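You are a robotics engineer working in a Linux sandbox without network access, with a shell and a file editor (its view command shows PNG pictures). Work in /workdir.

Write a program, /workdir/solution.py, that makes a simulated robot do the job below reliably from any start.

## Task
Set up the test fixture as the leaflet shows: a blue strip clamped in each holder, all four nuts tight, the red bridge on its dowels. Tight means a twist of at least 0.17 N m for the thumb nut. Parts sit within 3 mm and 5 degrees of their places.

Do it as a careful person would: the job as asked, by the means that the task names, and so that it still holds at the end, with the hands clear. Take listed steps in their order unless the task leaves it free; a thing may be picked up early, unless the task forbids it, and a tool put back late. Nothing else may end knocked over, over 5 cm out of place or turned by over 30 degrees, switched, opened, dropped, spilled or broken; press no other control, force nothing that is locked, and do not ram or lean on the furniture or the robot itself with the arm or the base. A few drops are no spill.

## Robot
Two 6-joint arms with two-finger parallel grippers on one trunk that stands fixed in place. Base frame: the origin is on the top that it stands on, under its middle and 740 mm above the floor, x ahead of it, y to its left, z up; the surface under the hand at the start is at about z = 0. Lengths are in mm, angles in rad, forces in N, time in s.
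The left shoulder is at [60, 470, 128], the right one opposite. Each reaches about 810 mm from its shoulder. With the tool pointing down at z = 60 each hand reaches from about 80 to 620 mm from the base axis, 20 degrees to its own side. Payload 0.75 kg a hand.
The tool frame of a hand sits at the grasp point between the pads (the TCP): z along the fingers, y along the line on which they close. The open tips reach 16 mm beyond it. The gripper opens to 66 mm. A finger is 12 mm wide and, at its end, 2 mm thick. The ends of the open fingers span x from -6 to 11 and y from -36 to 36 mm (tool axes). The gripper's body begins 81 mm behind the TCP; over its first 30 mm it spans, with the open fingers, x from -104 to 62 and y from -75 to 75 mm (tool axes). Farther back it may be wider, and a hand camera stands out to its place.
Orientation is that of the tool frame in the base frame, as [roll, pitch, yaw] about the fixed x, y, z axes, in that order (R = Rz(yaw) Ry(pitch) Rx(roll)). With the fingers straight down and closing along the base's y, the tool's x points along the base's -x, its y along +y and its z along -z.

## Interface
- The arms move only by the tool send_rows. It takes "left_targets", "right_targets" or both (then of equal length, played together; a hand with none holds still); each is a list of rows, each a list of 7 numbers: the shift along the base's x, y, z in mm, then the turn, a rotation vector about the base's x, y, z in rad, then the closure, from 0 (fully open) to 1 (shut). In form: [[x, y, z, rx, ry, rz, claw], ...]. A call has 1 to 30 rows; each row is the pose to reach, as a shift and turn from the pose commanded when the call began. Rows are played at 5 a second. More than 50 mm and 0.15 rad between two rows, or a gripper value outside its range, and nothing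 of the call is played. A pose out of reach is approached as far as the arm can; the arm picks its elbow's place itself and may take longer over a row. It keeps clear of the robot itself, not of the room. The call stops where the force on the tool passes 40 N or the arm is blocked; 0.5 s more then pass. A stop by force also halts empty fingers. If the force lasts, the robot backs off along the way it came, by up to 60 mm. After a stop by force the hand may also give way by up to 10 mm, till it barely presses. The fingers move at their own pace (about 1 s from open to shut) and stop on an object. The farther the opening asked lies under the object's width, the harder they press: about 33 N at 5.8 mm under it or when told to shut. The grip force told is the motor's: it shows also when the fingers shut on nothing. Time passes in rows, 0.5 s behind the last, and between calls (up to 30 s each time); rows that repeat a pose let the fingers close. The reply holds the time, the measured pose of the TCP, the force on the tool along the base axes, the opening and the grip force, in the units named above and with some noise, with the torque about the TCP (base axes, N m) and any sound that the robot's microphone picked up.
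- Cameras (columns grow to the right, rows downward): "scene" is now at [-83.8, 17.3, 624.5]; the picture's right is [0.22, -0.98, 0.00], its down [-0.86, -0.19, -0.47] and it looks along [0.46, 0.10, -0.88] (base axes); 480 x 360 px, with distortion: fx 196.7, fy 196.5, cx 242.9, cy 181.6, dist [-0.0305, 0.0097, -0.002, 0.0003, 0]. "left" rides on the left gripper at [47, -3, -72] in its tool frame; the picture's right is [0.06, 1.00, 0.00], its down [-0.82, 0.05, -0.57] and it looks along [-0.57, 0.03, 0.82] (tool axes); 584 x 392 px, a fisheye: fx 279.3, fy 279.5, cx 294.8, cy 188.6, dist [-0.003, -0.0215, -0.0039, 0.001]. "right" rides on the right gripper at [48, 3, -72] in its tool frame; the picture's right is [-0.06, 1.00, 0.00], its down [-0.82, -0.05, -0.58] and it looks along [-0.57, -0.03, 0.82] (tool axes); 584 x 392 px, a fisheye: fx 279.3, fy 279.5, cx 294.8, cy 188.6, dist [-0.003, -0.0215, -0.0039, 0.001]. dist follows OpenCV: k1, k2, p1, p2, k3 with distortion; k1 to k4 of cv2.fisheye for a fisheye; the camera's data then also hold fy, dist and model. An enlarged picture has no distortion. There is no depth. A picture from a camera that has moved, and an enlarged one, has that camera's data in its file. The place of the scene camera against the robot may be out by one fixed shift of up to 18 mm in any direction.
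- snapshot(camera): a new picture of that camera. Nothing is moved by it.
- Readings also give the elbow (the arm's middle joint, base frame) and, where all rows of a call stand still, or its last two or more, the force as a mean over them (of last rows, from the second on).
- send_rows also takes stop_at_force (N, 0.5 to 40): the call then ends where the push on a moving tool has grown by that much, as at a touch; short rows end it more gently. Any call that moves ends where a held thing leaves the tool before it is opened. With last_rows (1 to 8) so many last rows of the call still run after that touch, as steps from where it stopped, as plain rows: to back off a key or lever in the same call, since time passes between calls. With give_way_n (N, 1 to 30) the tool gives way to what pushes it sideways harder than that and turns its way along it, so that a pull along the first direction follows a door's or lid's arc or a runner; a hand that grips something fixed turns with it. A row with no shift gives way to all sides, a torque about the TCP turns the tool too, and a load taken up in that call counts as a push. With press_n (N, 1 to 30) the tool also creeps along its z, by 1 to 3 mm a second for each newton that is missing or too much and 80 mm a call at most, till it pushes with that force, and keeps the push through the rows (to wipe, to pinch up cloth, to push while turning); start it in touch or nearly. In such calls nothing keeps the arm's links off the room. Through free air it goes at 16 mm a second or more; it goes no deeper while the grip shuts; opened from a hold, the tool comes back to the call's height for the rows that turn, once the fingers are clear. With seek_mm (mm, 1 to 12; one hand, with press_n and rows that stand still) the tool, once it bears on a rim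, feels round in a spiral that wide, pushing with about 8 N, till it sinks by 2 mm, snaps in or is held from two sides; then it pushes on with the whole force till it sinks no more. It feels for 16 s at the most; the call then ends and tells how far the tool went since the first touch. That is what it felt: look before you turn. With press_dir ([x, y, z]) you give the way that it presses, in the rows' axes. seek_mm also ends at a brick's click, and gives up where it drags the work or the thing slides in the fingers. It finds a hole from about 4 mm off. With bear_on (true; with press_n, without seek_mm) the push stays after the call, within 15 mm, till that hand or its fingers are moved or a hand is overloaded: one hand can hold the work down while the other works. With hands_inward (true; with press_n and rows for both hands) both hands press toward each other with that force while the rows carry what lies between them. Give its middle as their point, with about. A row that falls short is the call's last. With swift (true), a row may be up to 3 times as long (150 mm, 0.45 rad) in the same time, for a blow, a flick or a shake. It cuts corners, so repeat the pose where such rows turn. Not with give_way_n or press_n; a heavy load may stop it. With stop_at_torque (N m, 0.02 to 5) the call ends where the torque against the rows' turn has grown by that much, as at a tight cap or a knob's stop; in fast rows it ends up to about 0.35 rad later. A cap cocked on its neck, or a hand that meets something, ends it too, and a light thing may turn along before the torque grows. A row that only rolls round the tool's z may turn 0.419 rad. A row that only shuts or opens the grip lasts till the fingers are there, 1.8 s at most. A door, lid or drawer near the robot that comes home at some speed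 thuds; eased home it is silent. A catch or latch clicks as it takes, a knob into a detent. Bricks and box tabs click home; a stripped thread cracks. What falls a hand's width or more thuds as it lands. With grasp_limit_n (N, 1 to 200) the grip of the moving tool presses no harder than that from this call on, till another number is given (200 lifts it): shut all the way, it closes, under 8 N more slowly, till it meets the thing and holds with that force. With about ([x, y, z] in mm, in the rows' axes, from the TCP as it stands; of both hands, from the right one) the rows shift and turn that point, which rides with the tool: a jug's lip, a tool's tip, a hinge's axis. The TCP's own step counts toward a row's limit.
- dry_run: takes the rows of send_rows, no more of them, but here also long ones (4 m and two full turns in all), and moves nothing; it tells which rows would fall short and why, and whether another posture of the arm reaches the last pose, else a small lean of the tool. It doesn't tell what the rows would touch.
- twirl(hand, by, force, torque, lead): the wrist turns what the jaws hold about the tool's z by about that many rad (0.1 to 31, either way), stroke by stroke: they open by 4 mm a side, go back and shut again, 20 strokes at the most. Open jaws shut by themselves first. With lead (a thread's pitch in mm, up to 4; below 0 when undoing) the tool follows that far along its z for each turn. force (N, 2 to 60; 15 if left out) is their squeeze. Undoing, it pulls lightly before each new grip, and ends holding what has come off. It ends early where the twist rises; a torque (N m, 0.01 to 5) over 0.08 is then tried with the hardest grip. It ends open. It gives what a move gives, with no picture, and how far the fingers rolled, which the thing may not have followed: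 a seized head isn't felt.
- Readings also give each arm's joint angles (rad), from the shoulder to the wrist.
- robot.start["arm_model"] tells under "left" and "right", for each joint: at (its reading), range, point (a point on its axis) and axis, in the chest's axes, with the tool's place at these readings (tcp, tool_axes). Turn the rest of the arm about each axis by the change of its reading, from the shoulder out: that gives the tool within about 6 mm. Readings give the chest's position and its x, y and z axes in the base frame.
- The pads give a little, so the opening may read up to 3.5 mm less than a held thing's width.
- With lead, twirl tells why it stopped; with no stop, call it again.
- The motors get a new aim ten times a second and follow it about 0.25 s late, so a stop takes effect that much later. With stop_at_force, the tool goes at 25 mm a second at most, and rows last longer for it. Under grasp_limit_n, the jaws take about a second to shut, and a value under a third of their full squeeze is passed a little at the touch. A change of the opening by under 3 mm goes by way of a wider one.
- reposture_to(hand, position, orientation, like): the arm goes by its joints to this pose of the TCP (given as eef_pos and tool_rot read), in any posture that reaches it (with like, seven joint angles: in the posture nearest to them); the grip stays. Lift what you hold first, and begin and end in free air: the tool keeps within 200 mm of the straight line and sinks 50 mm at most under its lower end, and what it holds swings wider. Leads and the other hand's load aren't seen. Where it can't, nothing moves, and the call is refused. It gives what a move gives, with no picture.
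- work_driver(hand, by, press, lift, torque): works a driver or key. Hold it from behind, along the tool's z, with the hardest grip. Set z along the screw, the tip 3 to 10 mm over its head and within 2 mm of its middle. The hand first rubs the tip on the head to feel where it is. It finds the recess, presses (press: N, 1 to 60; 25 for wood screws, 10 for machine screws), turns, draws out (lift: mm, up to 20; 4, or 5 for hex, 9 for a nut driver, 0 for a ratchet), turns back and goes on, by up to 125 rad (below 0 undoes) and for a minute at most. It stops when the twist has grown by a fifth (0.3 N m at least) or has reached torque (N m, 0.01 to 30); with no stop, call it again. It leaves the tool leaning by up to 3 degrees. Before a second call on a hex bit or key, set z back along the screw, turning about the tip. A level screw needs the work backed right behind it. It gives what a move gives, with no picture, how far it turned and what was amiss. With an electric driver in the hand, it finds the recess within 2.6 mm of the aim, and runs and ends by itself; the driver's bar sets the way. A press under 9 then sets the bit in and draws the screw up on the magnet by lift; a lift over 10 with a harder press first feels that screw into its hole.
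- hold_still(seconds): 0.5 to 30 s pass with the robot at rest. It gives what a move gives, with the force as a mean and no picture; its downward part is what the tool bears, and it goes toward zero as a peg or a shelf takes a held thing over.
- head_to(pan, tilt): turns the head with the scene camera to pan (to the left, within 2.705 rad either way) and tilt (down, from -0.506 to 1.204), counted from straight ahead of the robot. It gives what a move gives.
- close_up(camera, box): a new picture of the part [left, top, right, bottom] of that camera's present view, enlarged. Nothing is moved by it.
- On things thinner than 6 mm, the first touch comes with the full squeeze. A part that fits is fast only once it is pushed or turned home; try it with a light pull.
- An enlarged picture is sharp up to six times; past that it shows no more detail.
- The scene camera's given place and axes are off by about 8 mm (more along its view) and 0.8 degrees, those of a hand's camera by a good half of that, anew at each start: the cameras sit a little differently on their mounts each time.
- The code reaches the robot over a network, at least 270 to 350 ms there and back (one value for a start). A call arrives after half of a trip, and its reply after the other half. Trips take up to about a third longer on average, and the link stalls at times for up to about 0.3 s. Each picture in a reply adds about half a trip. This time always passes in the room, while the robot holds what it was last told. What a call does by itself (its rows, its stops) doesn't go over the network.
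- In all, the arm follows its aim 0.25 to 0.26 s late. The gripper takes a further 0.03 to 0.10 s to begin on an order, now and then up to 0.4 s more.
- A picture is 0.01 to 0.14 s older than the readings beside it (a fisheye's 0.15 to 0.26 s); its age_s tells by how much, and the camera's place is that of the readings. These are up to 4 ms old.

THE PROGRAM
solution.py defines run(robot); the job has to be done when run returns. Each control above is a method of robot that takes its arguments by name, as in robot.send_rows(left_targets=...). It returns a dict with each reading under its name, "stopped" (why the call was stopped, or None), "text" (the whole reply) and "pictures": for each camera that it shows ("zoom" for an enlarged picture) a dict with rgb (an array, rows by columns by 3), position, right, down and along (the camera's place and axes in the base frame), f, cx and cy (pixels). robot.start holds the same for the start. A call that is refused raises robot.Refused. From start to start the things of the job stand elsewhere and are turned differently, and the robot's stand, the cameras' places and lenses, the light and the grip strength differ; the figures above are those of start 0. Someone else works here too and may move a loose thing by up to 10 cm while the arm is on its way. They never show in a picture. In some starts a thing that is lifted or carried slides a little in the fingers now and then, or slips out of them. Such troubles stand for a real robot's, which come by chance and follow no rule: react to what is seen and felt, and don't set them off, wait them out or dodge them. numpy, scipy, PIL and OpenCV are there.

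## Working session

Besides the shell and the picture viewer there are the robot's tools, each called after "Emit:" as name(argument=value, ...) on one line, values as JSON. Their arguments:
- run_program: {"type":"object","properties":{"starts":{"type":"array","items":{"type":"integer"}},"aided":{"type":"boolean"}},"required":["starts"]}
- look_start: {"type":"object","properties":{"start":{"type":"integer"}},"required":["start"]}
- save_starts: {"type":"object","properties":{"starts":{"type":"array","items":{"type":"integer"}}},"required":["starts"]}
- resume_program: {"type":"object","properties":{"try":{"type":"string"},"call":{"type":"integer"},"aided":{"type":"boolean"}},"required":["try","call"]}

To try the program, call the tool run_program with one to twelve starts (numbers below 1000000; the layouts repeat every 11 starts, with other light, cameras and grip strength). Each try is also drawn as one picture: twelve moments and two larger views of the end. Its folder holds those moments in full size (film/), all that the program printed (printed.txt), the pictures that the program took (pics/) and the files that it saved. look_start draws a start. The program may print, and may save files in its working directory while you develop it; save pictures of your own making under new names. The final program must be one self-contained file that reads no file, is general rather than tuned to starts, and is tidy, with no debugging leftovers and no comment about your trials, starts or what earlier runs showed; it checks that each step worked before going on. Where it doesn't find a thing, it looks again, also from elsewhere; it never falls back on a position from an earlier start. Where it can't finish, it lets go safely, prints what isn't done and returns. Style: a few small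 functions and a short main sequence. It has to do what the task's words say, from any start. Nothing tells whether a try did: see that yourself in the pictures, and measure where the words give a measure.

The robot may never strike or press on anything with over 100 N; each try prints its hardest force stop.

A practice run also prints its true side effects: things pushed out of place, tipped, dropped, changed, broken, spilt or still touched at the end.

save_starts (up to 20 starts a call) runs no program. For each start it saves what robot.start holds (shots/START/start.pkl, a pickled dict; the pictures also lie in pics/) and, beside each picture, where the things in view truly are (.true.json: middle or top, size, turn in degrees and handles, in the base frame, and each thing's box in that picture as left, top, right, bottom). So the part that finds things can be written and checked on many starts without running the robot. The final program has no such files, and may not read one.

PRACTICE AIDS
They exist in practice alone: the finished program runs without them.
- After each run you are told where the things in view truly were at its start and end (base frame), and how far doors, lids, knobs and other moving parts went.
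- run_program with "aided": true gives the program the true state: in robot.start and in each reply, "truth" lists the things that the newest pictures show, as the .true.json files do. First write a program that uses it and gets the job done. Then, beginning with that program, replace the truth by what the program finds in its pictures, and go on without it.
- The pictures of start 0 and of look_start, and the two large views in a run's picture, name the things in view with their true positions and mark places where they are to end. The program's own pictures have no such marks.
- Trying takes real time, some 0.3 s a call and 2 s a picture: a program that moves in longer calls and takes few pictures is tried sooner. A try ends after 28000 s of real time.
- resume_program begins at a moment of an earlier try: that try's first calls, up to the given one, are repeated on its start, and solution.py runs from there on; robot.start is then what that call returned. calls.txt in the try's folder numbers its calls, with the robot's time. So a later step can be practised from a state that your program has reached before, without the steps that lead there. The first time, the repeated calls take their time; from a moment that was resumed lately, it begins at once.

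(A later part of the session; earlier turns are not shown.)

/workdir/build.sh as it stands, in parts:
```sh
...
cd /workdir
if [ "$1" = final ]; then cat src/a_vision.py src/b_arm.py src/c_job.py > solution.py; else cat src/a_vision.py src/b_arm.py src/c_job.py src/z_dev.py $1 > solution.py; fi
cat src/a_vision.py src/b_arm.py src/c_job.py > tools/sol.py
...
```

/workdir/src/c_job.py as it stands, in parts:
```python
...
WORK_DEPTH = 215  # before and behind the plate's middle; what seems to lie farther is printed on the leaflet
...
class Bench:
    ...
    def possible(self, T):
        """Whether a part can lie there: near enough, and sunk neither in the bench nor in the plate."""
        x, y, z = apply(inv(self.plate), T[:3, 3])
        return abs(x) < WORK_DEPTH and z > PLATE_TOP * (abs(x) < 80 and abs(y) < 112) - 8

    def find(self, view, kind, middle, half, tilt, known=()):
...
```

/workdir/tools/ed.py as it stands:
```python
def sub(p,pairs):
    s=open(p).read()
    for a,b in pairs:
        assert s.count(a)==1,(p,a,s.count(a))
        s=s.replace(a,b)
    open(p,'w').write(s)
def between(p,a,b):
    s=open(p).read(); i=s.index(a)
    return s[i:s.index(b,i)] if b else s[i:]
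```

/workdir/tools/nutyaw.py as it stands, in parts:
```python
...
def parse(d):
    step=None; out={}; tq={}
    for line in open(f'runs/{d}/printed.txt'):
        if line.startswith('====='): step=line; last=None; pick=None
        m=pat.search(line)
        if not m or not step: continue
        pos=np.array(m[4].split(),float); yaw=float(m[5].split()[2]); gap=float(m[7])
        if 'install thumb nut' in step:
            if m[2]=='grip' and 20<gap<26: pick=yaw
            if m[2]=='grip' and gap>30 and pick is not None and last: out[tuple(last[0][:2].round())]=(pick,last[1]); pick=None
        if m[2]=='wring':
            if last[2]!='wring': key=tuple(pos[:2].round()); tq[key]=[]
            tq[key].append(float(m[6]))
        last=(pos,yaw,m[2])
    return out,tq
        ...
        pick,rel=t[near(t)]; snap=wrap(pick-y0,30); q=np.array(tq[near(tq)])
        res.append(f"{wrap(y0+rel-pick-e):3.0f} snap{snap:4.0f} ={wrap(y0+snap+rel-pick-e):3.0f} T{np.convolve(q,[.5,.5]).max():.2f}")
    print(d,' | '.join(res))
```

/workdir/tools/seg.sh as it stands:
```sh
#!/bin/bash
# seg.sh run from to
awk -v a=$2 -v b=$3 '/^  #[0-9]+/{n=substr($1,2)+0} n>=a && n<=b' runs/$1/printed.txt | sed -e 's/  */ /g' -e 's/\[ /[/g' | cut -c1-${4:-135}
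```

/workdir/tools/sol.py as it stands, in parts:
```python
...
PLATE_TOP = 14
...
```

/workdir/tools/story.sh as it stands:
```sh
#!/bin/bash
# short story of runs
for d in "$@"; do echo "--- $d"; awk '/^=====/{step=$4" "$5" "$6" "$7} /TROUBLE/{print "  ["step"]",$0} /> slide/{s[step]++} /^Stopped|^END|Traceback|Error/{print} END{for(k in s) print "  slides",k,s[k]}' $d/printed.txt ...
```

```bash
cd /workdir; PYTHONPATH=tools python3 - <<'EOF'
from ed import sub
sub('src/c_job.py',[('''        return abs(x) < WORK_DEPTH and z > PLATE_TOP * (abs(x) < 80 and abs(y) < 112) - 8
''','''        on_plate = abs(x) < 80 and abs(y) < 112
        return abs(x) < WORK_DEPTH and z > (PLATE_TOP - 7 if on_plate else -11)
''')])
EOF
./build.sh; python3 tools/mock.py | tail -9 | cut -c1-150; for r in 015_start23:140 015_start30:199 016_start47:235; do n=${r#*:}; tools/seg.sh ${r%:*} $((n-14)) $n 130 | grep -E "> |inspect|see_held"; done
```

```text
p 0 calls 587
p 0.004 calls 736
p 0.004 calls 690
p 0.004 calls 696
p 0.004 calls 983
Stopped: a thumb nut is not on its stud. Not done: tighten a thumb nut, tighten a thumb nut, tighten a thumb nut, tighten a thumb nut, fit a bridge
p 0.02 calls 999
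 #126 t231 step_down r [-0.1 0. -6. ] -> [122.4 61.1 94.7] [0.2 0.2 0. ] F [0.1, 3.9, 4.6] 0.0 gap 17.9 
 #127 t232 step_down r [-0.2 -0.4 -6. ] -> [122.3 59.4 86.1] [-0. 0.3 0.1] F [1.0, 6.3, 3.5] 0.01 gap 17.9 
 > come_down 2 calls [0.11 -1.21 -0.68 0.21 -0.2 0.21]
 fit <genexpr> strip score 0.99 size 349 d [-0.27 0.15 0.38 0.16 0.15 -0.11] at [118.82 59.5 71.63]
 fit <genexpr> strip score 0.99 size 352 d [-0.27 0.16 0.43 0.5 0.21 -0.11] at [118.81 59.51 71.67]
 fit see_held strip holder score 0.66 size 722 d [-0.13 0.26 0.08 -0.01 -0.04 0.04] at [118.96 60.9 44.13]
 #129 t236 step_down r [0.1 1. -2.7] -> [122.2 60.2 85.1] [0. 0.2 -0.3] F [1.4, 3.5, 3.7] 0.07 gap 17.9 
 #130 t237 step_down r [0.1 0.4 -2.1] -> [122.3 60.9 83.5] [0.4 0.3 -0.3] F [1.2, 4.0, 4.1] -0.02 gap 17.9 
 #131 t239 step_down r [0. -0.2 -0.8] -> [122.4 61.2 83.1] [0.5 0.3 -0.2] F [0.4, 0.4, 4.7] 0.01 gap 17.9 
 #132 t240 step_down r [-0. -0.4 -0.5] -> [122. 61. 80.9] [0.3 0.3 0.3] F [-2.0, -8.3, 0.0] -0.02 gap 17.9 
 #133 t242 step_down r [0.3 -0.2 0. ] -> [122.1 60.9 80.6] [0.2 0.3 0.3] F [-2.3, -7.0, -0.5] -0.05 gap 17.9 
 > come_down 5 calls [-0.23 0.19 -1.86 0.6 -0.04 0.32]
 #134 t243 step_down r [0.1 -0.1 -3. ] -> [122.6 60.7 80. ] [0.1 0.2 0. ] F [0.2, -1.4, 2.1] 0.05 gap 17.9 
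 #135 t245 step_down r [-0.2 0. -3. ] -> [122.8 61.2 78.5] [0.3 0.3 -0.1] F [-0.1, 2.9, 6.4] 0.02 gap 17.9 
 #136 t246 step_down r [-0.3 -0.3 -3. ] -> [122.7 61.2 77. ] [0.3 0.1 -0.1] F [0.8, 5.2, 10.8] 0.03 gap 17.9 
 #137 t248 lower r [0. 0. 6.] -> [122.7 61.2 77. ] [0.3 0.1 -0.1] F [-0.8, 0.6, 1.7] 0.02 gap 17.9 
 > lower 4 calls [0.4 0.53 1.55 0.67 -0.19 -0.08]
 #138 t249 grip r [0. 0. 0.] -> [122.3 60.5 76.8] [0.1 0.3 -0.1] F [-0.4, -2.4, 1.1] -0.01 gap 32.7 
 #139 t252 move r [0. 0.2 55. ] -> [122.2 58.7 120.8] [-1.5 0.6 -0. ] F [-0.6, -5.0, -5.5] 0.0 gap 32.7 
 fit inspect strip score 1.01 size 400 d [0.81 0.12 2.27 -0.02 -1.49 0.05] at [119.66 61.21 63.47]
 #185 t322 move r [133.8 201.5 -7.7] -> [117.4 -56.7 126.5] [0.9 0.3 -0.2] F [-1.9, -12.3, -2.9] -0.03 gap 18.1 
 #186 t324 move r [0.3 1.2 -38.7] -> [118.1 -52.3 90.9] [0.5 -0. -0.2] F [-0.5, 1.7, 5.0] 0.01 gap 18.1 
 fit <genexpr> strip score 1.01 size 350 d [-0.02 -0.02 0.81 0.13 -0.56 -0.04] at [115.25 -52.37 78.24]
 fit <genexpr> strip score 1.01 size 351 d [-0.02 -0.02 0.81 0.31 -0.58 -0.04] at [115.25 -52.37 78.24]
 fit see_held strip holder score 0.71 size 665 d [0.2 0.33 -0.06 -0. -0.02 0.09] at [115.09 -55.21 21.94]
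 #188 t328 move r [-0. -2.7 -20.2] -> [116.9 -55.4 70.5] [-0.3 0.2 0.1] F [-0.6, 0.9, 3.8] -0.01 gap 18.1 
 #189 t330 step_down r [1. 0.2 -6. ] -> [118. -55.5 65.4] [-0.3 0.3 -0.1] F [0.7, 1.7, 4.2] 0.0 gap 18.1 
 #190 t331 step_down r [0.2 0.3 -2. ] -> [118. -55.1 62.6] [-0.3 0.3 -0.1] F [-0.8, 0.3, 4.5] -0.01 gap 18.1 
 > come_down 2 calls [-0.18 0.01 -0.24 -0.21 -0.25 -0.07]
 fit <genexpr> strip score 1.00 size 357 d [-0.18 0.1 0.38 0.02 0.11 0.03] at [114.99 -55.34 50.03]
 fit <genexpr> strip score 1.00 size 357 d [-0.18 0.1 0.4 0.07 0.13 0.03] at [114.99 -55.34 50.04]
 fit see_held strip holder score 0.67 size 852 d [-0.12 -0.1 0.07 -0. -0.06 -0.15] at [114.97 -55.31 22.01]
 #192 t335 step_down r [-0. 0. -3.1] -> [118.7 -55.3 59.3] [-0.2 0.2 -0.1] F [1.5, 1.6, 4.3] -0.05 gap 18.1 
 > come_down 1 calls [0.44 0.06 0.82 -0.06 -0.12 0.1 ]
 #193 t336 step_down r [-0.2 -0. -3. ] -> [119.1 -55.6 55.9] [-0.2 -0.1 -0.1] F [0.8, 1.1, 4.8] 0.0 gap 18.1 
 #194 t338 step_down r [-0.5 0.1 -3. ] -> [119.3 -54.8 54.2] [-0.1 -0.1 -0.2] F [1.2, 0.4, 7.1] -0.02 gap 18.1 
 #195 t339 step_down r [-0.6 -0.3 -3. ] -> [119.1 -54.9 53.1] [0.1 0.2 -0.1] F [0.6, 1.7, 11.1] 0.05 gap 18.1 
 #196 t340 lower r [0. 0. 6.] -> [119. -55.3 53.1] [0. 0.3 -0.1] F [1.6, 2.5, 1.0] 0.07 gap 18.1 
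 > lower 4 calls [0.76 0.1 1.55 0.17 -0.07 0.08]
 #197 t342 grip r [0. 0. 0.] -> [119. -56. 53.] [-0.2 0.4 -0.1] F [0.7, 1.9, 0.0] 0.06 gap 33.0 
 #198 t344 move r [0.2 -0.2 55.1] -> [118.5 -58.6 96.4] [-1.9 0.6 -0.1] F [0.8, 1.4, -7.4] 0.03 gap 33.0 
 fit inspect strip score 1.01 size 364 d [1.04 0.35 1.77 0.03 -1.53 -0.13] at [115.94 -55.18 40.97]
 #221 t375 step_down l [0.7 0.2 -0.6] -> [138.8 108.5 60.3] [0.8 -0.5 -0.2] F [-0.3, 1.4, 3.7] 0.08 gap 17.9 
 #222 t376 step_down l [-0.5 -0.2 0. ] -> [138.8 108.6 60.1] [0.8 -0.5 -0.2] F [-0.7, 0.9, 2.3] 0.08 gap 17.9 
 #223 t378 step_down l [-0.5 -0.3 0. ] -> [138.8 108.7 59.9] [0.9 -0.5 -0.2] F [0.6, 0.2, 2.0] 0.07 gap 17.9 
 #224 t379 step_down l [-0.5 -0.3 0. ] -> [137.6 108.6 59.6] [0.8 -0.1 -0.2] F [-1.1, 2.4, 1.6] -0.06 gap 17.9 
 #225 t381 step_down l [0.5 -0.3 -0. ] -> [137.5 107.7 59.4] [0.5 -0.2 -0.3] F [0.6, -2.5, 2.9] 0.04 gap 17.9 
 #226 t382 step_down l [0.6 0.5 -0. ] -> [138.8 108.1 59.2] [0.6 -0.5 -0.2] F [-0.3, 2.1, 2.3] -0.01 gap 17.9 
 #227 t384 step_down l [-0.4 0.2 0. ] -> [138.8 108.2 59.1] [0.7 -0.5 -0.1] F [0.1, 1.9, 0.7] -0.01 gap 17.9 
 #228 t385 step_down l [-0.4 0.1 0. ] -> [138.7 108.5 58.8] [0.7 -0.5 -0.1] F [0.9, -3.1, 2.3] -0.06 gap 17.9 
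 > come_down 10 calls [0.5 0.18 -2.22 0.31 0.09 0.03]
 #229 t387 step_down l [-0.3 -0.1 -3. ] -> [137.5 108. 57.8] [0.6 -0.1 -0.2] F [-0.8, -0.4, 3.7] -0.04 gap 17.9 
 #230 t388 step_down l [0.5 0.2 -3. ] -> [137.4 108.4 55.6] [0.5 -0.1 -0.5] F [0.5, -2.1, 6.5] -0.09 gap 17.9 
 #231 t390 step_down l [0. -0. -3.] -> [137.5 108.3 54.9] [0.4 -0.1 -0.5] F [0.0, 0.0, 10.8] -0.13 gap 17.9 
 #232 t391 lower l [0. 0. 6.] -> [137.4 109.2 54.5] [0.6 -0. -0.5] F [-1.7, 1.7, -1.2] -0.02 gap 17.9 
 > lower 4 calls [-0.88 0.88 0.56 0.27 0.57 -0.34]
 #233 t392 grip l [0. 0. 0.] -> [137. 110. 54.7] [0.9 0. -0.2] F [-0.1, 1.1, -0.3] -0.02 gap 33.0 
 #234 t395 move l [-0.6 -0.6 54.9] -> [136.7 111.4 100.9] [2.2 0.3 -0. ] F [-0.7, -2.0, -8.2] 0.03 gap 33.0 
 fit inspect strip score 1.02 size 340 d [-1.45 0.68 0.51 0.11 1.52 -0.62] at [133.57 109.08 39.71]
```

Emit:
run_program(starts=[30,31,57,58,59,60,61,62,63,64,65,67])

```text
start 30: the program ran to its end; ended at 1961 s after 1059 calls; force stops 0; side effects: none; picture: runs/018_start30/film.png
truly, at the start (base frame, mm): strip holder middle [205.0, -198.0, 11.0], turned 75.0 degrees; test strip middle [-13.0, -260.0, 21.0], turned 104.0 degrees; clamp disc middle [184.0, 193.0, 9.0], turned 83.0 degrees; clamp disc middle [191.0, 253.0, 9.0], turned 83.0 degrees; strip holder middle [223.0, -300.0, 11.0], turned 68.0 degrees; test strip middle [-25.0, -212.0, 21.0], turned 104.0 degrees; clamp disc middle [199.0, 312.0, 9.0], turned 83.0 degrees; clamp disc middle [206.0, 372.0, 9.0], turned 83.0 degrees; shadow bridge middle [-27.0, 116.0, 23.0], turned 106.0 degrees; thumb nut middle [249.0, 185.0, 12.0], turned 83.0 degrees; thumb nut middle [257.0, 244.0, 12.0], turned 83.0 degrees; thumb nut middle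 [264.0, 304.0, 12.0], turned 83.0 degrees; thumb nut middle [272.0, 364.0, 12.0], turned 83.0 degrees; clamp tray middle [227.0, 278.0, 5.0], turned 83.0 degrees
truly, at the end (base frame, mm): strip holder middle [120.0, 57.0, 55.0], turned 90.0 degrees; test strip middle [120.0, -51.0, 40.0], turned 90.0 degrees; clamp disc middle [70.0, -51.0, 46.0], turned 60.0 degrees; clamp disc middle [170.0, -51.0, 46.0], turned 62.0 degrees; strip holder middle [120.0, -51.0, 33.0], turned 90.0 degrees; test strip middle [120.0, 57.0, 62.0], turned 90.0 degrees; clamp disc middle [70.0, 57.0, 68.0], turned 46.0 degrees; clamp disc middle [170.0, 58.0, 68.0], turned 42.0 degrees; shadow bridge middle [120.0, -52.0, 37.0], turned 90.0 degrees; thumb nut middle [70.0, -52.0, 58.0], turned -9.0 degrees; thumb nut middle [170.0, -52.0, 58.0], turned -1.0 degrees; thumb nut middle [70.0, 58.0, 80.0], turned -10.0 degrees; thumb nut middle [170.0, 58.0, 80.0], turned -2.0 degrees; clamp tray middle [227.0, 278.0, 5.0], turned 83.0 degrees; strip rest middle [-19.0, -236.0, 10.0], turned 104.0 degrees

start 31: the program ran to its end; ended at 1682 s after 1000 calls; force stops 0; side effects: none; picture: runs/018_start31/film.png
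truly, at the start (base frame, mm): strip holder middle [15.0, 227.0, 11.0], turned -105.0 degrees; test strip middle [174.0, 298.0, 21.0], turned -97.0 degrees; clamp disc middle [78.0, -170.0, 9.0], turned -97.0 degrees; clamp disc middle [71.0, -230.0, 9.0], turned -97.0 degrees; strip holder middle [9.0, 316.0, 11.0], turned -93.0 degrees; test strip middle [168.0, 248.0, 21.0], turned -97.0 degrees; clamp disc middle [64.0, -289.0, 9.0], turned -97.0 degrees; clamp disc middle [57.0, -349.0, 9.0], turned -97.0 degrees; shadow bridge middle [167.0, -151.0, 23.0], turned -81.0 degrees; thumb nut middle [13.0, -162.0, 12.0], turned -97.0 degrees; thumb nut middle [6.0, -222.0, 12.0], turned -97.0 degrees; thumb nut middle [-1.0, -282.0, 12.0], turned -97.0 degrees; thumb nut middle [-9.0, -341.0, 12.0], turned -97.0 degrees; strip carton middle [540.0, 560.0, 23.0], turned -83.0 degrees; leaflet middle [430.0, 155.0, 133.0], turned -95.0 degrees; strip rest middle [171.0, 273.0, 10.0], turned -97.0 degrees
truly, at the end (base frame, mm): strip holder middle [130.0, -8.0, 55.0], turned -90.0 degrees; test strip middle [129.0, 103.0, 40.0], turned -90.0 degrees; clamp disc middle [180.0, 103.0, 46.0], turned -107.0 degrees; clamp disc middle [80.0, 102.0, 46.0], turned -104.0 degrees; strip holder middle [129.0, 103.0, 33.0], turned -90.0 degrees; test strip middle [130.0, -7.0, 62.0], turned -90.0 degrees; clamp disc middle [180.0, -8.0, 68.0], turned -111.0 degrees; clamp disc middle [80.0, -8.0, 68.0], turned -104.0 degrees; shadow bridge middle [130.0, 102.0, 37.0], turned -90.0 degrees; thumb nut middle [180.0, 102.0, 58.0], turned -146.0 degrees; thumb nut middle [80.0, 102.0, 58.0], turned -142.0 degrees; thumb nut middle [180.0, -8.0, 80.0], turned -178.0 degrees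; thumb nut middle [80.0, -8.0, 80.0], turned -177.0 degrees; strip rest middle [171.0, 273.0, 10.0], turned -97.0 degrees; leaflet middle [430.0, 155.0, 133.0], turned -95.0 degrees; clamp tray middle [36.0, -256.0, 5.0], turned -97.0 degrees

start 57: the program ran to its end; ended at 1733 s after 966 calls; force stops 0; side effects: none; picture: runs/018_start57/film.png
truly, at the start (base frame, mm): strip holder middle [178.0, -186.0, 11.0], turned 89.0 degrees; test strip middle [30.0, -234.0, 21.0], turned 113.0 degrees; clamp disc middle [186.0, 206.0, 9.0], turned 84.0 degrees; clamp disc middle [192.0, 265.0, 9.0], turned 84.0 degrees; strip holder middle [261.0, -269.0, 11.0], turned 86.0 degrees; test strip middle [10.0, -188.0, 21.0], turned 113.0 degrees; clamp disc middle [198.0, 325.0, 9.0], turned 84.0 degrees; clamp disc middle [205.0, 385.0, 9.0], turned 84.0 degrees; shadow bridge middle [-36.0, 119.0, 23.0], turned 71.0 degrees; thumb nut middle [251.0, 199.0, 12.0], turned 84.0 degrees; thumb nut middle [258.0, 258.0, 12.0], turned 84.0 degrees; thumb nut middle [264.0, 318.0, 12.0], turned 84.0 degrees; thumb nut middle [270.0, 378.0, 12.0], turned 84.0 degrees; clamp tray middle [227.0, 292.0, 5.0], turned 84.0 degrees
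truly, at the end (base frame, mm): strip holder middle [121.0, 58.0, 55.0], turned 89.0 degrees; test strip middle [121.0, -51.0, 40.0], turned 90.0 degrees; clamp disc middle [70.0, -52.0, 46.0], turned 55.0 degrees; clamp disc middle [170.0, -51.0, 46.0], turned 57.0 degrees; strip holder middle [121.0, -52.0, 33.0], turned 90.0 degrees; test strip middle [121.0, 59.0, 62.0], turned 89.0 degrees; clamp disc middle [70.0, 58.0, 68.0], turned 39.0 degrees; clamp disc middle [170.0, 59.0, 68.0], turned 35.0 degrees; shadow bridge middle [120.0, -52.0, 37.0], turned 90.0 degrees; thumb nut middle [70.0, -52.0, 58.0], turned -9.0 degrees; thumb nut middle [170.0, -52.0, 58.0], turned 8.0 degrees; thumb nut middle [70.0, 58.0, 80.0], turned -39.0 degrees; thumb nut middle [170.0, 58.0, 80.0], turned -18.0 degrees; clamp tray middle [224.0, 289.0, 5.0], turned 84.0 degrees; strip rest middle [20.0, -211.0, 10.0], turned 113.0 degrees

start 58: the program ran to its end; ended at 1757 s after 953 calls; force stops 0; side effects: none; picture: runs/018_start58/film.png
truly, at the start (base frame, mm): strip holder middle [10.0, 230.0, 11.0], turned -69.0 degrees; test strip middle [232.0, 276.0, 21.0], turned -115.0 degrees; clamp disc middle [68.0, -143.0, 9.0], turned -72.0 degrees; clamp disc middle [86.0, -200.0, 9.0], turned -72.0 degrees; strip holder middle [18.0, 319.0, 11.0], turned -74.0 degrees; test strip middle [211.0, 230.0, 21.0], turned -115.0 degrees; clamp disc middle [104.0, -257.0, 9.0], turned -72.0 degrees; clamp disc middle [123.0, -314.0, 9.0], turned -72.0 degrees; shadow bridge middle [256.0, -154.0, 23.0], turned -77.0 degrees; thumb nut middle [5.0, -163.0, 12.0], turned -72.0 degrees; thumb nut middle [23.0, -220.0, 12.0], turned -72.0 degrees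; thumb nut middle [42.0, -277.0, 12.0], turned -72.0 degrees; thumb nut middle [60.0, -334.0, 12.0], turned -72.0 degrees; strip carton middle [540.0, 560.0, 23.0], turned -83.0 degrees; strip rest middle [221.0, 253.0, 10.0], turned -115.0 degrees; leaflet middle [434.0, 93.0, 133.0], turned -94.0 degrees
truly, at the end (base frame, mm): strip holder middle [129.0, -8.0, 55.0], turned -90.0 degrees; test strip middle [129.0, 102.0, 40.0], turned -91.0 degrees; clamp disc middle [180.0, 102.0, 46.0], turned -84.0 degrees; clamp disc middle [80.0, 102.0, 46.0], turned -67.0 degrees; strip holder middle [129.0, 102.0, 33.0], turned -91.0 degrees; test strip middle [129.0, -8.0, 62.0], turned -91.0 degrees; clamp disc middle [180.0, -8.0, 68.0], turned -73.0 degrees; clamp disc middle [80.0, -9.0, 68.0], turned -50.0 degrees; shadow bridge middle [130.0, 102.0, 37.0], turned -90.0 degrees; thumb nut middle [180.0, 102.0, 58.0], turned -132.0 degrees; thumb nut middle [80.0, 102.0, 58.0], turned -118.0 degrees; thumb nut middle [180.0, -8.0, 80.0], turned -151.0 degrees; thumb nut middle [80.0, -8.0, 80.0], turned -142.0 degrees; strip rest middle [221.0, 253.0, 10.0], turned -115.0 degrees; clamp tray middle [65.0, -238.0, 5.0], turned -72.0 degrees; strip carton middle [540.0, 560.0, 23.0], turned -83.0 degrees

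start 59: the program ran to its end; ended at 1721 s after 979 calls; force stops 0; side effects: none; picture: runs/018_start59/film.png
truly, at the start (base frame, mm): strip holder middle [46.0, 222.0, 11.0], turned -80.0 degrees; test strip middle [233.0, 303.0, 21.0], turned -91.0 degrees; clamp disc middle [113.0, -145.0, 9.0], turned -95.0 degrees; clamp disc middle [108.0, -205.0, 9.0], turned -95.0 degrees; strip holder middle [73.0, 308.0, 11.0], turned -92.0 degrees; test strip middle [232.0, 253.0, 21.0], turned -91.0 degrees; clamp disc middle [103.0, -265.0, 9.0], turned -95.0 degrees; clamp disc middle [99.0, -324.0, 9.0], turned -95.0 degrees; shadow bridge middle [262.0, -155.0, 23.0], turned -95.0 degrees; thumb nut middle [47.0, -140.0, 12.0], turned -95.0 degrees; thumb nut middle [42.0, -199.0, 12.0], turned -95.0 degrees; thumb nut middle [38.0, -259.0, 12.0], turned -95.0 degrees; thumb nut middle [33.0, -319.0, 12.0], turned -95.0 degrees; strip carton middle [540.0, 560.0, 23.0], turned -83.0 degrees; strip rest middle [233.0, 278.0, 10.0], turned -91.0 degrees; gear carton middle [540.0, 820.0, 35.0], turned -97.0 degrees
truly, at the end (base frame, mm): strip holder middle [130.0, -8.0, 55.0], turned -90.0 degrees; test strip middle [131.0, 101.0, 40.0], turned -90.0 degrees; clamp disc middle [181.0, 102.0, 46.0], turned -98.0 degrees; clamp disc middle [80.0, 103.0, 46.0], turned -86.0 degrees; strip holder middle [131.0, 102.0, 33.0], turned -90.0 degrees; test strip middle [130.0, -8.0, 62.0], turned -90.0 degrees; clamp disc middle [180.0, -8.0, 68.0], turned -99.0 degrees; clamp disc middle [80.0, -9.0, 68.0], turned -84.0 degrees; shadow bridge middle [130.0, 102.0, 37.0], turned -90.0 degrees; thumb nut middle [180.0, 102.0,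 58.0], turned -150.0 degrees; thumb nut middle [80.0, 102.0, 58.0], turned -143.0 degrees; thumb nut middle [180.0, -8.0, 80.0], turned -170.0 degrees; thumb nut middle [80.0, -8.0, 80.0], turned -149.0 degrees; strip rest middle [233.0, 278.0, 10.0], turned -91.0 degrees; clamp tray middle [74.0, -232.0, 5.0], turned -95.0 degrees; strip carton middle [540.0, 560.0, 23.0], turned -83.0 degrees

start 60: the program ran to its end; ended at 1752 s after 977 calls; force stops 0; side effects: none; picture: runs/018_start60/film.png
truly, at the start (base frame, mm): strip holder middle [76.0, 223.0, 11.0], turned -59.0 degrees; test strip middle [270.0, 318.0, 21.0], turned -112.0 degrees; clamp disc middle [115.0, -139.0, 9.0], turned -96.0 degrees; clamp disc middle [109.0, -199.0, 9.0], turned -96.0 degrees; strip holder middle [71.0, 344.0, 11.0], turned -77.0 degrees; test strip middle [251.0, 272.0, 21.0], turned -112.0 degrees; clamp disc middle [103.0, -258.0, 9.0], turned -96.0 degrees; clamp disc middle [97.0, -318.0, 9.0], turned -96.0 degrees; shadow bridge middle [194.0, -219.0, 23.0], turned -92.0 degrees; thumb nut middle [50.0, -132.0, 12.0], turned -96.0 degrees; thumb nut middle [44.0, -192.0, 12.0], turned -96.0 degrees; thumb nut middle [38.0, -252.0, 12.0], turned -96.0 degrees; thumb nut middle [32.0, -312.0, 12.0], turned -96.0 degrees; strip rest middle [260.0, 295.0, 10.0], turned -112.0 degrees; leaflet middle [371.0, -47.0, 133.0], turned -96.0 degrees; strip carton middle [540.0, 560.0, 23.0], turned -83.0 degrees
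truly, at the end (base frame, mm): strip holder middle [130.0, -7.0, 55.0], turned -90.0 degrees; test strip middle [129.0, 103.0, 40.0], turned -90.0 degrees; clamp disc middle [180.0, 101.0, 46.0], turned -95.0 degrees; clamp disc middle [79.0, 101.0, 46.0], turned -83.0 degrees; strip holder middle [129.0, 103.0, 33.0], turned -90.0 degrees; test strip middle [130.0, -7.0, 62.0], turned -90.0 degrees; clamp disc middle [180.0, -7.0, 68.0], turned -94.0 degrees; clamp disc middle [81.0, -8.0, 68.0], turned -155.0 degrees; shadow bridge middle [130.0, 102.0, 37.0], turned -90.0 degrees; thumb nut middle [180.0, 102.0, 58.0], turned -155.0 degrees; thumb nut middle [80.0, 102.0, 58.0], turned -139.0 degrees; thumb nut middle [180.0, -8.0, 80.0], turned -169.0 degrees; thumb nut middle [80.0, -8.0, 80.0], turned -172.0 degrees; strip rest middle [260.0, 295.0, 10.0], turned -112.0 degrees; clamp tray middle [74.0, -225.0, 5.0], turned -96.0 degrees; leaflet middle [371.0, -47.0, 133.0], turned -96.0 degrees

start 61: the program ran to its end; ended at 1756 s after 979 calls; force stops 0; side effects: none; picture: runs/018_start61/film.png
truly, at the start (base frame, mm): strip holder middle [-6.0, 250.0, 11.0], turned -98.0 degrees; test strip middle [213.0, 339.0, 21.0], turned -102.0 degrees; clamp disc middle [81.0, -144.0, 9.0], turned -93.0 degrees; clamp disc middle [77.0, -204.0, 9.0], turned -93.0 degrees; strip holder middle [36.0, 353.0, 11.0], turned -82.0 degrees; test strip middle [202.0, 290.0, 21.0], turned -102.0 degrees; clamp disc middle [74.0, -264.0, 9.0], turned -93.0 degrees; clamp disc middle [71.0, -323.0, 9.0], turned -93.0 degrees; shadow bridge middle [197.0, -170.0, 23.0], turned -61.0 degrees; thumb nut middle [15.0, -140.0, 12.0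], turned -93.0 degrees; thumb nut middle [11.0, -200.0, 12.0], turned -93.0 degrees; thumb nut middle [8.0, -260.0, 12.0], turned -93.0 degrees; thumb nut middle [5.0, -320.0, 12.0], turned -93.0 degrees; strip carton middle [540.0, 560.0, 23.0], turned -83.0 degrees; strip rest middle [207.0, 314.0, 10.0], turned -102.0 degrees
truly, at the end (base frame, mm): strip holder middle [130.0, -7.0, 55.0], turned -90.0 degrees; test strip middle [130.0, 103.0, 40.0], turned -90.0 degrees; clamp disc middle [180.0, 103.0, 46.0], turned -98.0 degrees; clamp disc middle [80.0, 103.0, 46.0], turned -89.0 degrees; strip holder middle [130.0, 102.0, 33.0], turned -90.0 degrees; test strip middle [130.0, -8.0, 62.0], turned -90.0 degrees; clamp disc middle [180.0, -9.0, 68.0], turned -99.0 degrees; clamp disc middle [80.0, -7.0, 68.0], turned -84.0 degrees; shadow bridge middle [130.0, 102.0, 37.0], turned -90.0 degrees; thumb nut middle [180.0, 102.0, 58.0], turned -150.0 degrees; thumb nut middle [80.0, 102.0, 58.0], turned -141.0 degrees; thumb nut middle [180.0, -8.0, 80.0], turned -171.0 degrees; thumb nut middle [80.0, -8.0, 80.0], turned -146.0 degrees; strip rest middle [207.0, 314.0, 10.0], turned -102.0 degrees; clamp tray middle [44.0, -232.0, 5.0], turned -93.0 degrees; strip carton middle [540.0, 560.0, 23.0], turned -83.0 degrees

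start 62: the program ran to its end; ended at 2082 s after 1167 calls; force stops 1, the hardest at 44 N; side effects: none; picture: runs/018_start62/film.png
truly, at the start (base frame, mm): strip holder middle [68.0, 234.0, 11.0], turned -65.0 degrees; test strip middle [247.0, 287.0, 21.0], turned -85.0 degrees; clamp disc middle [104.0, -129.0, 9.0], turned -97.0 degrees; clamp disc middle [97.0, -188.0, 9.0], turned -97.0 degrees; strip holder middle [75.0, 331.0, 11.0], turned -74.0 degrees; test strip middle [252.0, 237.0, 21.0], turned -85.0 degrees; clamp disc middle [89.0, -248.0, 9.0], turned -97.0 degrees; clamp disc middle [82.0, -307.0, 9.0], turned -97.0 degrees; shadow bridge middle [248.0, -201.0, 23.0], turned -86.0 degrees; thumb nut middle [38.0, -121.0, 12.0], turned -97.0 degrees; thumb nut middle [31.0, -180.0, 12.0], turned -97.0 degrees; thumb nut middle [24.0, -240.0, 12.0], turned -97.0 degrees; thumb nut middle [17.0, -300.0, 12.0], turned -97.0 degrees; strip carton middle [540.0, 560.0, 23.0], turned -83.0 degrees; strip rest middle [249.0, 262.0, 10.0], turned -85.0 degrees; leaflet middle [430.0, -49.0, 133.0], turned -100.0 degrees
truly, at the end (base frame, mm): strip holder middle [130.0, -9.0, 55.0], turned -90.0 degrees; test strip middle [129.0, 101.0, 40.0], turned -90.0 degrees; clamp disc middle [180.0, 101.0, 46.0], turned -101.0 degrees; clamp disc middle [80.0, 103.0, 46.0], turned -91.0 degrees; strip holder middle [129.0, 102.0, 33.0], turned -90.0 degrees; test strip middle [130.0, -8.0, 62.0], turned -90.0 degrees; clamp disc middle [180.0, -9.0, 68.0], turned -104.0 degrees; clamp disc middle [80.0, -9.0, 68.0], turned -91.0 degrees; shadow bridge middle [130.0, 102.0, 37.0], turned -90.0 degrees; thumb nut middle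 [180.0, 102.0, 58.0], turned -146.0 degrees; thumb nut middle [80.0, 102.0, 58.0], turned -144.0 degrees; thumb nut middle [180.0, -8.0, 80.0], turned -144.0 degrees; thumb nut middle [80.0, -8.0, 80.0], turned -156.0 degrees; strip rest middle [249.0, 262.0, 10.0], turned -85.0 degrees; clamp tray middle [61.0, -214.0, 5.0], turned -97.0 degrees; strip carton middle [540.0, 560.0, 23.0], turned -83.0 degrees

start 63: the program ran to its end; ended at 1633 s after 873 calls; force stops 0; side effects: none; picture: runs/018_start63/film.png
truly, at the start (base frame, mm): strip holder middle [205.0, -198.0, 11.0], turned 75.0 degrees; test strip middle [-13.0, -260.0, 21.0], turned 104.0 degrees; clamp disc middle [184.0, 193.0, 9.0], turned 83.0 degrees; clamp disc middle [191.0, 253.0, 9.0], turned 83.0 degrees; strip holder middle [223.0, -300.0, 11.0], turned 68.0 degrees; test strip middle [-25.0, -212.0, 21.0], turned 104.0 degrees; clamp disc middle [199.0, 312.0, 9.0], turned 83.0 degrees; clamp disc middle [206.0, 372.0, 9.0], turned 83.0 degrees; shadow bridge middle [-27.0, 116.0, 23.0], turned 106.0 degrees; thumb nut middle [249.0, 185.0, 12.0], turned 83.0 degrees; thumb nut middle [257.0, 244.0, 12.0], turned 83.0 degrees; thumb nut middle [264.0, 304.0, 12.0], turned 83.0 degrees; thumb nut middle [272.0, 364.0, 12.0], turned 83.0 degrees; clamp tray middle [227.0, 278.0, 5.0], turned 83.0 degrees
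truly, at the end (base frame, mm): strip holder middle [120.0, 57.0, 55.0], turned 90.0 degrees; test strip middle [120.0, -52.0, 40.0], turned 90.0 degrees; clamp disc middle [70.0, -51.0, 46.0], turned 59.0 degrees; clamp disc middle [169.0, -52.0, 46.0], turned 59.0 degrees; strip holder middle [120.0, -52.0, 33.0], turned 90.0 degrees; test strip middle [120.0, 57.0, 62.0], turned 90.0 degrees; clamp disc middle [70.0, 58.0, 68.0], turned 45.0 degrees; clamp disc middle [169.0, 58.0, 68.0], turned 34.0 degrees; shadow bridge middle [120.0, -52.0, 37.0], turned 90.0 degrees; thumb nut middle [70.0, -52.0, 58.0], turned 2.0 degrees; thumb nut middle [170.0, -52.0, 58.0], turned 14.0 degrees; thumb nut middle [70.0, 58.0, 80.0], turned 0.0 degrees; thumb nut middle [170.0, 58.0, 80.0], turned -25.0 degrees; clamp tray middle [227.0, 278.0, 5.0], turned 83.0 degrees; strip rest middle [-19.0, -236.0, 10.0], turned 104.0 degrees

start 64: the program ran to its end; ended at 1681 s after 983 calls; force stops 0; side effects: none; picture: runs/018_start64/film.png
truly, at the start (base frame, mm): strip holder middle [15.0, 227.0, 11.0], turned -105.0 degrees; test strip middle [174.0, 298.0, 21.0], turned -97.0 degrees; clamp disc middle [78.0, -170.0, 9.0], turned -97.0 degrees; clamp disc middle [71.0, -230.0, 9.0], turned -97.0 degrees; strip holder middle [9.0, 316.0, 11.0], turned -93.0 degrees; test strip middle [168.0, 248.0, 21.0], turned -97.0 degrees; clamp disc middle [64.0, -289.0, 9.0], turned -97.0 degrees; clamp disc middle [57.0, -349.0, 9.0], turned -97.0 degrees; shadow bridge middle [167.0, -151.0, 23.0], turned -81.0 degrees; thumb nut middle [13.0, -162.0, 12.0], turned -97.0 degrees; thumb nut middle [6.0, -222.0, 12.0], turned -97.0 degrees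; thumb nut middle [-2.0, -282.0, 12.0], turned -97.0 degrees; thumb nut middle [-9.0, -341.0, 12.0], turned -97.0 degrees; strip rest middle [171.0, 273.0, 10.0], turned -97.0 degrees; strip carton middle [540.0, 560.0, 23.0], turned -83.0 degrees; leaflet middle [430.0, 155.0, 133.0], turned -95.0 degrees
truly, at the end (base frame, mm): strip holder middle [130.0, -8.0, 55.0], turned -90.0 degrees; test strip middle [130.0, 102.0, 40.0], turned -90.0 degrees; clamp disc middle [180.0, 102.0, 46.0], turned -106.0 degrees; clamp disc middle [80.0, 101.0, 46.0], turned -97.0 degrees; strip holder middle [131.0, 101.0, 33.0], turned -90.0 degrees; test strip middle [130.0, -8.0, 62.0], turned -90.0 degrees; clamp disc middle [180.0, -8.0, 68.0], turned -175.0 degrees; clamp disc middle [80.0, -9.0, 68.0], turned -86.0 degrees; shadow bridge middle [130.0, 102.0, 37.0], turned -90.0 degrees; thumb nut middle [180.0, 102.0, 58.0], turned -153.0 degrees; thumb nut middle [80.0, 102.0, 58.0], turned -149.0 degrees; thumb nut middle [180.0, -8.0, 80.0], turned 173.0 degrees; thumb nut middle [80.0, -8.0, 80.0], turned -173.0 degrees; strip rest middle [171.0, 273.0, 10.0], turned -97.0 degrees; leaflet middle [430.0, 155.0, 133.0], turned -95.0 degrees; clamp tray middle [36.0, -256.0, 5.0], turned -97.0 degrees

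start 65: the program ran to its end; ended at 1722 s after 951 calls; force stops 0; side effects: none; picture: runs/018_start65/film.png
truly, at the start (base frame, mm): strip holder middle [15.0, 249.0, 11.0], turned -102.0 degrees; test strip middle [187.0, 279.0, 21.0], turned -126.0 degrees; clamp disc middle [129.0, -156.0, 9.0], turned -100.0 degrees; clamp disc middle [119.0, -215.0, 9.0], turned -100.0 degrees; strip holder middle [8.0, 337.0, 11.0], turned -75.0 degrees; test strip middle [158.0, 239.0, 21.0], turned -126.0 degrees; clamp disc middle [109.0, -274.0, 9.0], turned -100.0 degrees; clamp disc middle [99.0, -334.0, 9.0], turned -100.0 degrees; shadow bridge middle [276.0, -182.0, 23.0], turned -47.0 degrees; thumb nut middle [64.0, -145.0, 12.0], turned -100.0 degrees; thumb nut middle [54.0, -204.0, 12.0], turned -100.0 degrees; thumb nut middle [44.0, -263.0, 12.0], turned -100.0 degrees; thumb nut middle [34.0, -322.0, 12.0], turned -100.0 degrees; strip carton middle [540.0, 560.0, 23.0], turned -83.0 degrees; leaflet middle [403.0, 166.0, 133.0], turned -103.0 degrees; clamp tray middle [82.0, -239.0, 5.0], turned -100.0 degrees
truly, at the end (base frame, mm): strip holder middle [130.0, -9.0, 55.0], turned -90.0 degrees; test strip middle [129.0, 102.0, 40.0], turned -90.0 degrees; clamp disc middle [180.0, 102.0, 46.0], turned -99.0 degrees; clamp disc middle [80.0, 103.0, 46.0], turned -88.0 degrees; strip holder middle [130.0, 102.0, 33.0], turned -90.0 degrees; test strip middle [131.0, -9.0, 62.0], turned -90.0 degrees; clamp disc middle [180.0, -7.0, 68.0], turned -99.0 degrees; clamp disc middle [80.0, -8.0, 68.0], turned -85.0 degrees; shadow bridge middle [130.0, 102.0, 37.0], turned 90.0 degrees; thumb nut middle [180.0,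 102.0, 58.0], turned -145.0 degrees; thumb nut middle [80.0, 102.0, 58.0], turned -140.0 degrees; thumb nut middle [180.0, -8.0, 80.0], turned -176.0 degrees; thumb nut middle [80.0, -8.0, 80.0], turned -141.0 degrees; strip rest middle [172.0, 259.0, 10.0], turned -126.0 degrees; leaflet middle [403.0, 166.0, 133.0], turned -103.0 degrees; clamp tray middle [83.0, -239.0, 5.0], turned -100.0 degrees

start 67: the program ran to its end; ended at 1743 s after 939 calls; force stops 0; side effects: none; picture: runs/018_start67/film.png
truly, at the start (base frame, mm): strip holder middle [200.0, -183.0, 11.0], turned 82.0 degrees; test strip middle [63.0, -218.0, 21.0], turned 84.0 degrees; clamp disc middle [192.0, 196.0, 9.0], turned 94.0 degrees; clamp disc middle [188.0, 255.0, 9.0], turned 94.0 degrees; strip holder middle [255.0, -273.0, 11.0], turned 74.0 degrees; test strip middle [68.0, -168.0, 21.0], turned 84.0 degrees; clamp disc middle [184.0, 315.0, 9.0], turned 94.0 degrees; clamp disc middle [180.0, 375.0, 9.0], turned 94.0 degrees; shadow bridge middle [17.0, 239.0, 23.0], turned 123.0 degrees; thumb nut middle [258.0, 200.0, 12.0], turned 94.0 degrees; thumb nut middle [254.0, 260.0, 12.0], turned 94.0 degrees; thumb nut middle [250.0, 320.0, 12.0], turned 94.0 degrees; thumb nut middle [246.0, 379.0, 12.0], turned 94.0 degrees; clamp tray middle [218.0, 287.0, 5.0], turned 94.0 degrees
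truly, at the end (base frame, mm): strip holder middle [121.0, 57.0, 55.0], turned 90.0 degrees; test strip middle [120.0, -53.0, 40.0], turned 90.0 degrees; clamp disc middle [70.0, -53.0, 46.0], turned -135.0 degrees; clamp disc middle [170.0, 59.0, 68.0], turned 79.0 degrees; strip holder middle [120.0, -53.0, 33.0], turned 90.0 degrees; test strip middle [121.0, 58.0, 62.0], turned 90.0 degrees; clamp disc middle [170.0, -53.0, 46.0], turned 69.0 degrees; clamp disc middle [70.0, 57.0, 68.0], turned 45.0 degrees; shadow bridge middle [120.0, -52.0, 37.0], turned 90.0 degrees; thumb nut middle [70.0, -52.0, 58.0], turned 24.0 degrees; thumb nut middle [170.0, -52.0, 58.0], turned 25.0 degrees; thumb nut middle [70.0, 58.0, 80.0], turned -7.0 degrees; thumb nut middle [170.0, 58.0, 80.0], turned -3.0 degrees; clamp tray middle [218.0, 287.0, 5.0], turned 94.0 degrees; strip rest middle [66.0, -193.0, 10.0], turned 84.0 degrees
```

```bash
cd /workdir; sed -i "s/m\[2\]=='wring'/m[2] in('wring','twist')/; s/last\[2\]!='wring'/last[2] not in('wring','twist')/; s/ snap{snap:4.0f} ={wrap(y0+snap+rel-pick-e):3.0f}//" tools/nutyaw.py; python3 tools/nutyaw.py <<'EOF'
018_start30 83 F -9 -1 -10 -2
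018_start31 -97 N -146 -142 -178 -177
018_start57 84 F -9 8 -39 -18
018_start58 -72 N -132 -118 -151 -142
018_start59 -95 N -150 -143 -170 -149
018_start60 -96 N -155 -139 -169 -172
018_start61 -93 N -150 -141 -171 -146
018_start62 -97 N -146 -144 -144 -156
018_start63 83 F 2 14 0 -25
018_start64 -97 N -153 -149 173 -173
018_start65 -100 N -145 -140 -176 -141
018_start67 94 F 24 25 -7 -3
EOF
tools/story.sh runs/018_* | grep -v -E "cannot be taken|^END" | cut -c1-130
```

```text
018_start30  60 T0.17 |  55 T0.21 |  44 T0.27 |  37 T0.23
018_start31  28 T0.35 |  30 T0.24 |  47 T0.25 |  47 T0.26
018_start57  57 T0.41 |  44 T0.42 |  70 T0.41 |  49 T0.42
018_start58  38 T0.41 |  37 T0.37 |  61 T0.33 |  73 T0.33
018_start59  40 T0.39 |  42 T0.40 |  54 T0.43 |  39 T0.41
018_start60  47 T0.51 |  41 T0.39 |  74 T0.41 |  70 T0.11
018_start61  40 T0.34 |  39 T0.34 |  55 T0.39 |  38 T0.33
018_start62  34 T0.33 |  40 T0.32 |  24 T0.46 |  42 T0.17
018_start63  48 T0.30 |  39 T0.30 |  32 T0.29 |  59 T0.30
018_start64  35 T0.32 |  38 T0.35 |  58 T0.26 |  47 T0.45
018_start65  35 T0.28 |  37 T0.39 |  57 T0.36 |  29 T0.48
018_start67  36 T0.39 |  40 T0.38 |  52 T0.30 |  49 T0.28
--- runs/018_start30
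  [install clamp disc ] TROUBLE #283 stopped in row 9 (left hand): the held thing left the tool; the commanded pose is now the mea
  [tighten [50. 52. 56.8]] TROUBLE #622 a thumb nut does not get tight
--- runs/018_start31
--- runs/018_start57
  [install thumb nut ] TROUBLE #402 stopped in row 9 (left hand): the held thing left the tool; the commanded pose is now the meas
  [install thumb nut ] TROUBLE #421 stopped in row 1 (left hand): the held thing left the tool; the commanded pose is now the meas
--- runs/018_start58
--- runs/018_start59
  [install strip holder ] TROUBLE #87 the strip holder is not where it was
--- runs/018_start60
  [install strip holder ] TROUBLE #87 stopped in row 11 (left hand): the held thing left the tool; the commanded pose is now the m
  [install thumb nut ] TROUBLE #484 the thumb nut is not where it was
--- runs/018_start61
--- runs/018_start62
  [install clamp disc ] TROUBLE #268 the clamp disc is not where it was
  [tighten [-50. 52. 56.8]] TROUBLE #747 a thumb nut does not get tight
  [tighten [-50. 52. 56.8]] TROUBLE #762 stopped in row 7 (left hand): the force on the tool passed its limit at 44 N (the reading
  [tighten [-50. -58. 78.8]] TROUBLE #1064 a thumb nut does not get tight
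--- runs/018_start63
--- runs/018_start64
--- runs/018_start65
--- runs/018_start67
  [install strip  ] TROUBLE #142 the strip does not sit in its place
  [install clamp disc ] TROUBLE #234 stopped in row 5 (left hand): the held thing left the tool; the commanded pose is now the mea
  [install clamp disc ] TROUBLE #283 the hand does not get there
  [install clamp disc ] TROUBLE #285 the hand does not get there
  [install clamp disc ] TROUBLE #286 the hand does not get there
  [install clamp disc ] TROUBLE #287 the hand does not get there
  [install clamp disc ] TROUBLE #288 the hand does not get there
  [install clamp disc ] TROUBLE #289 the hand does not get there
```

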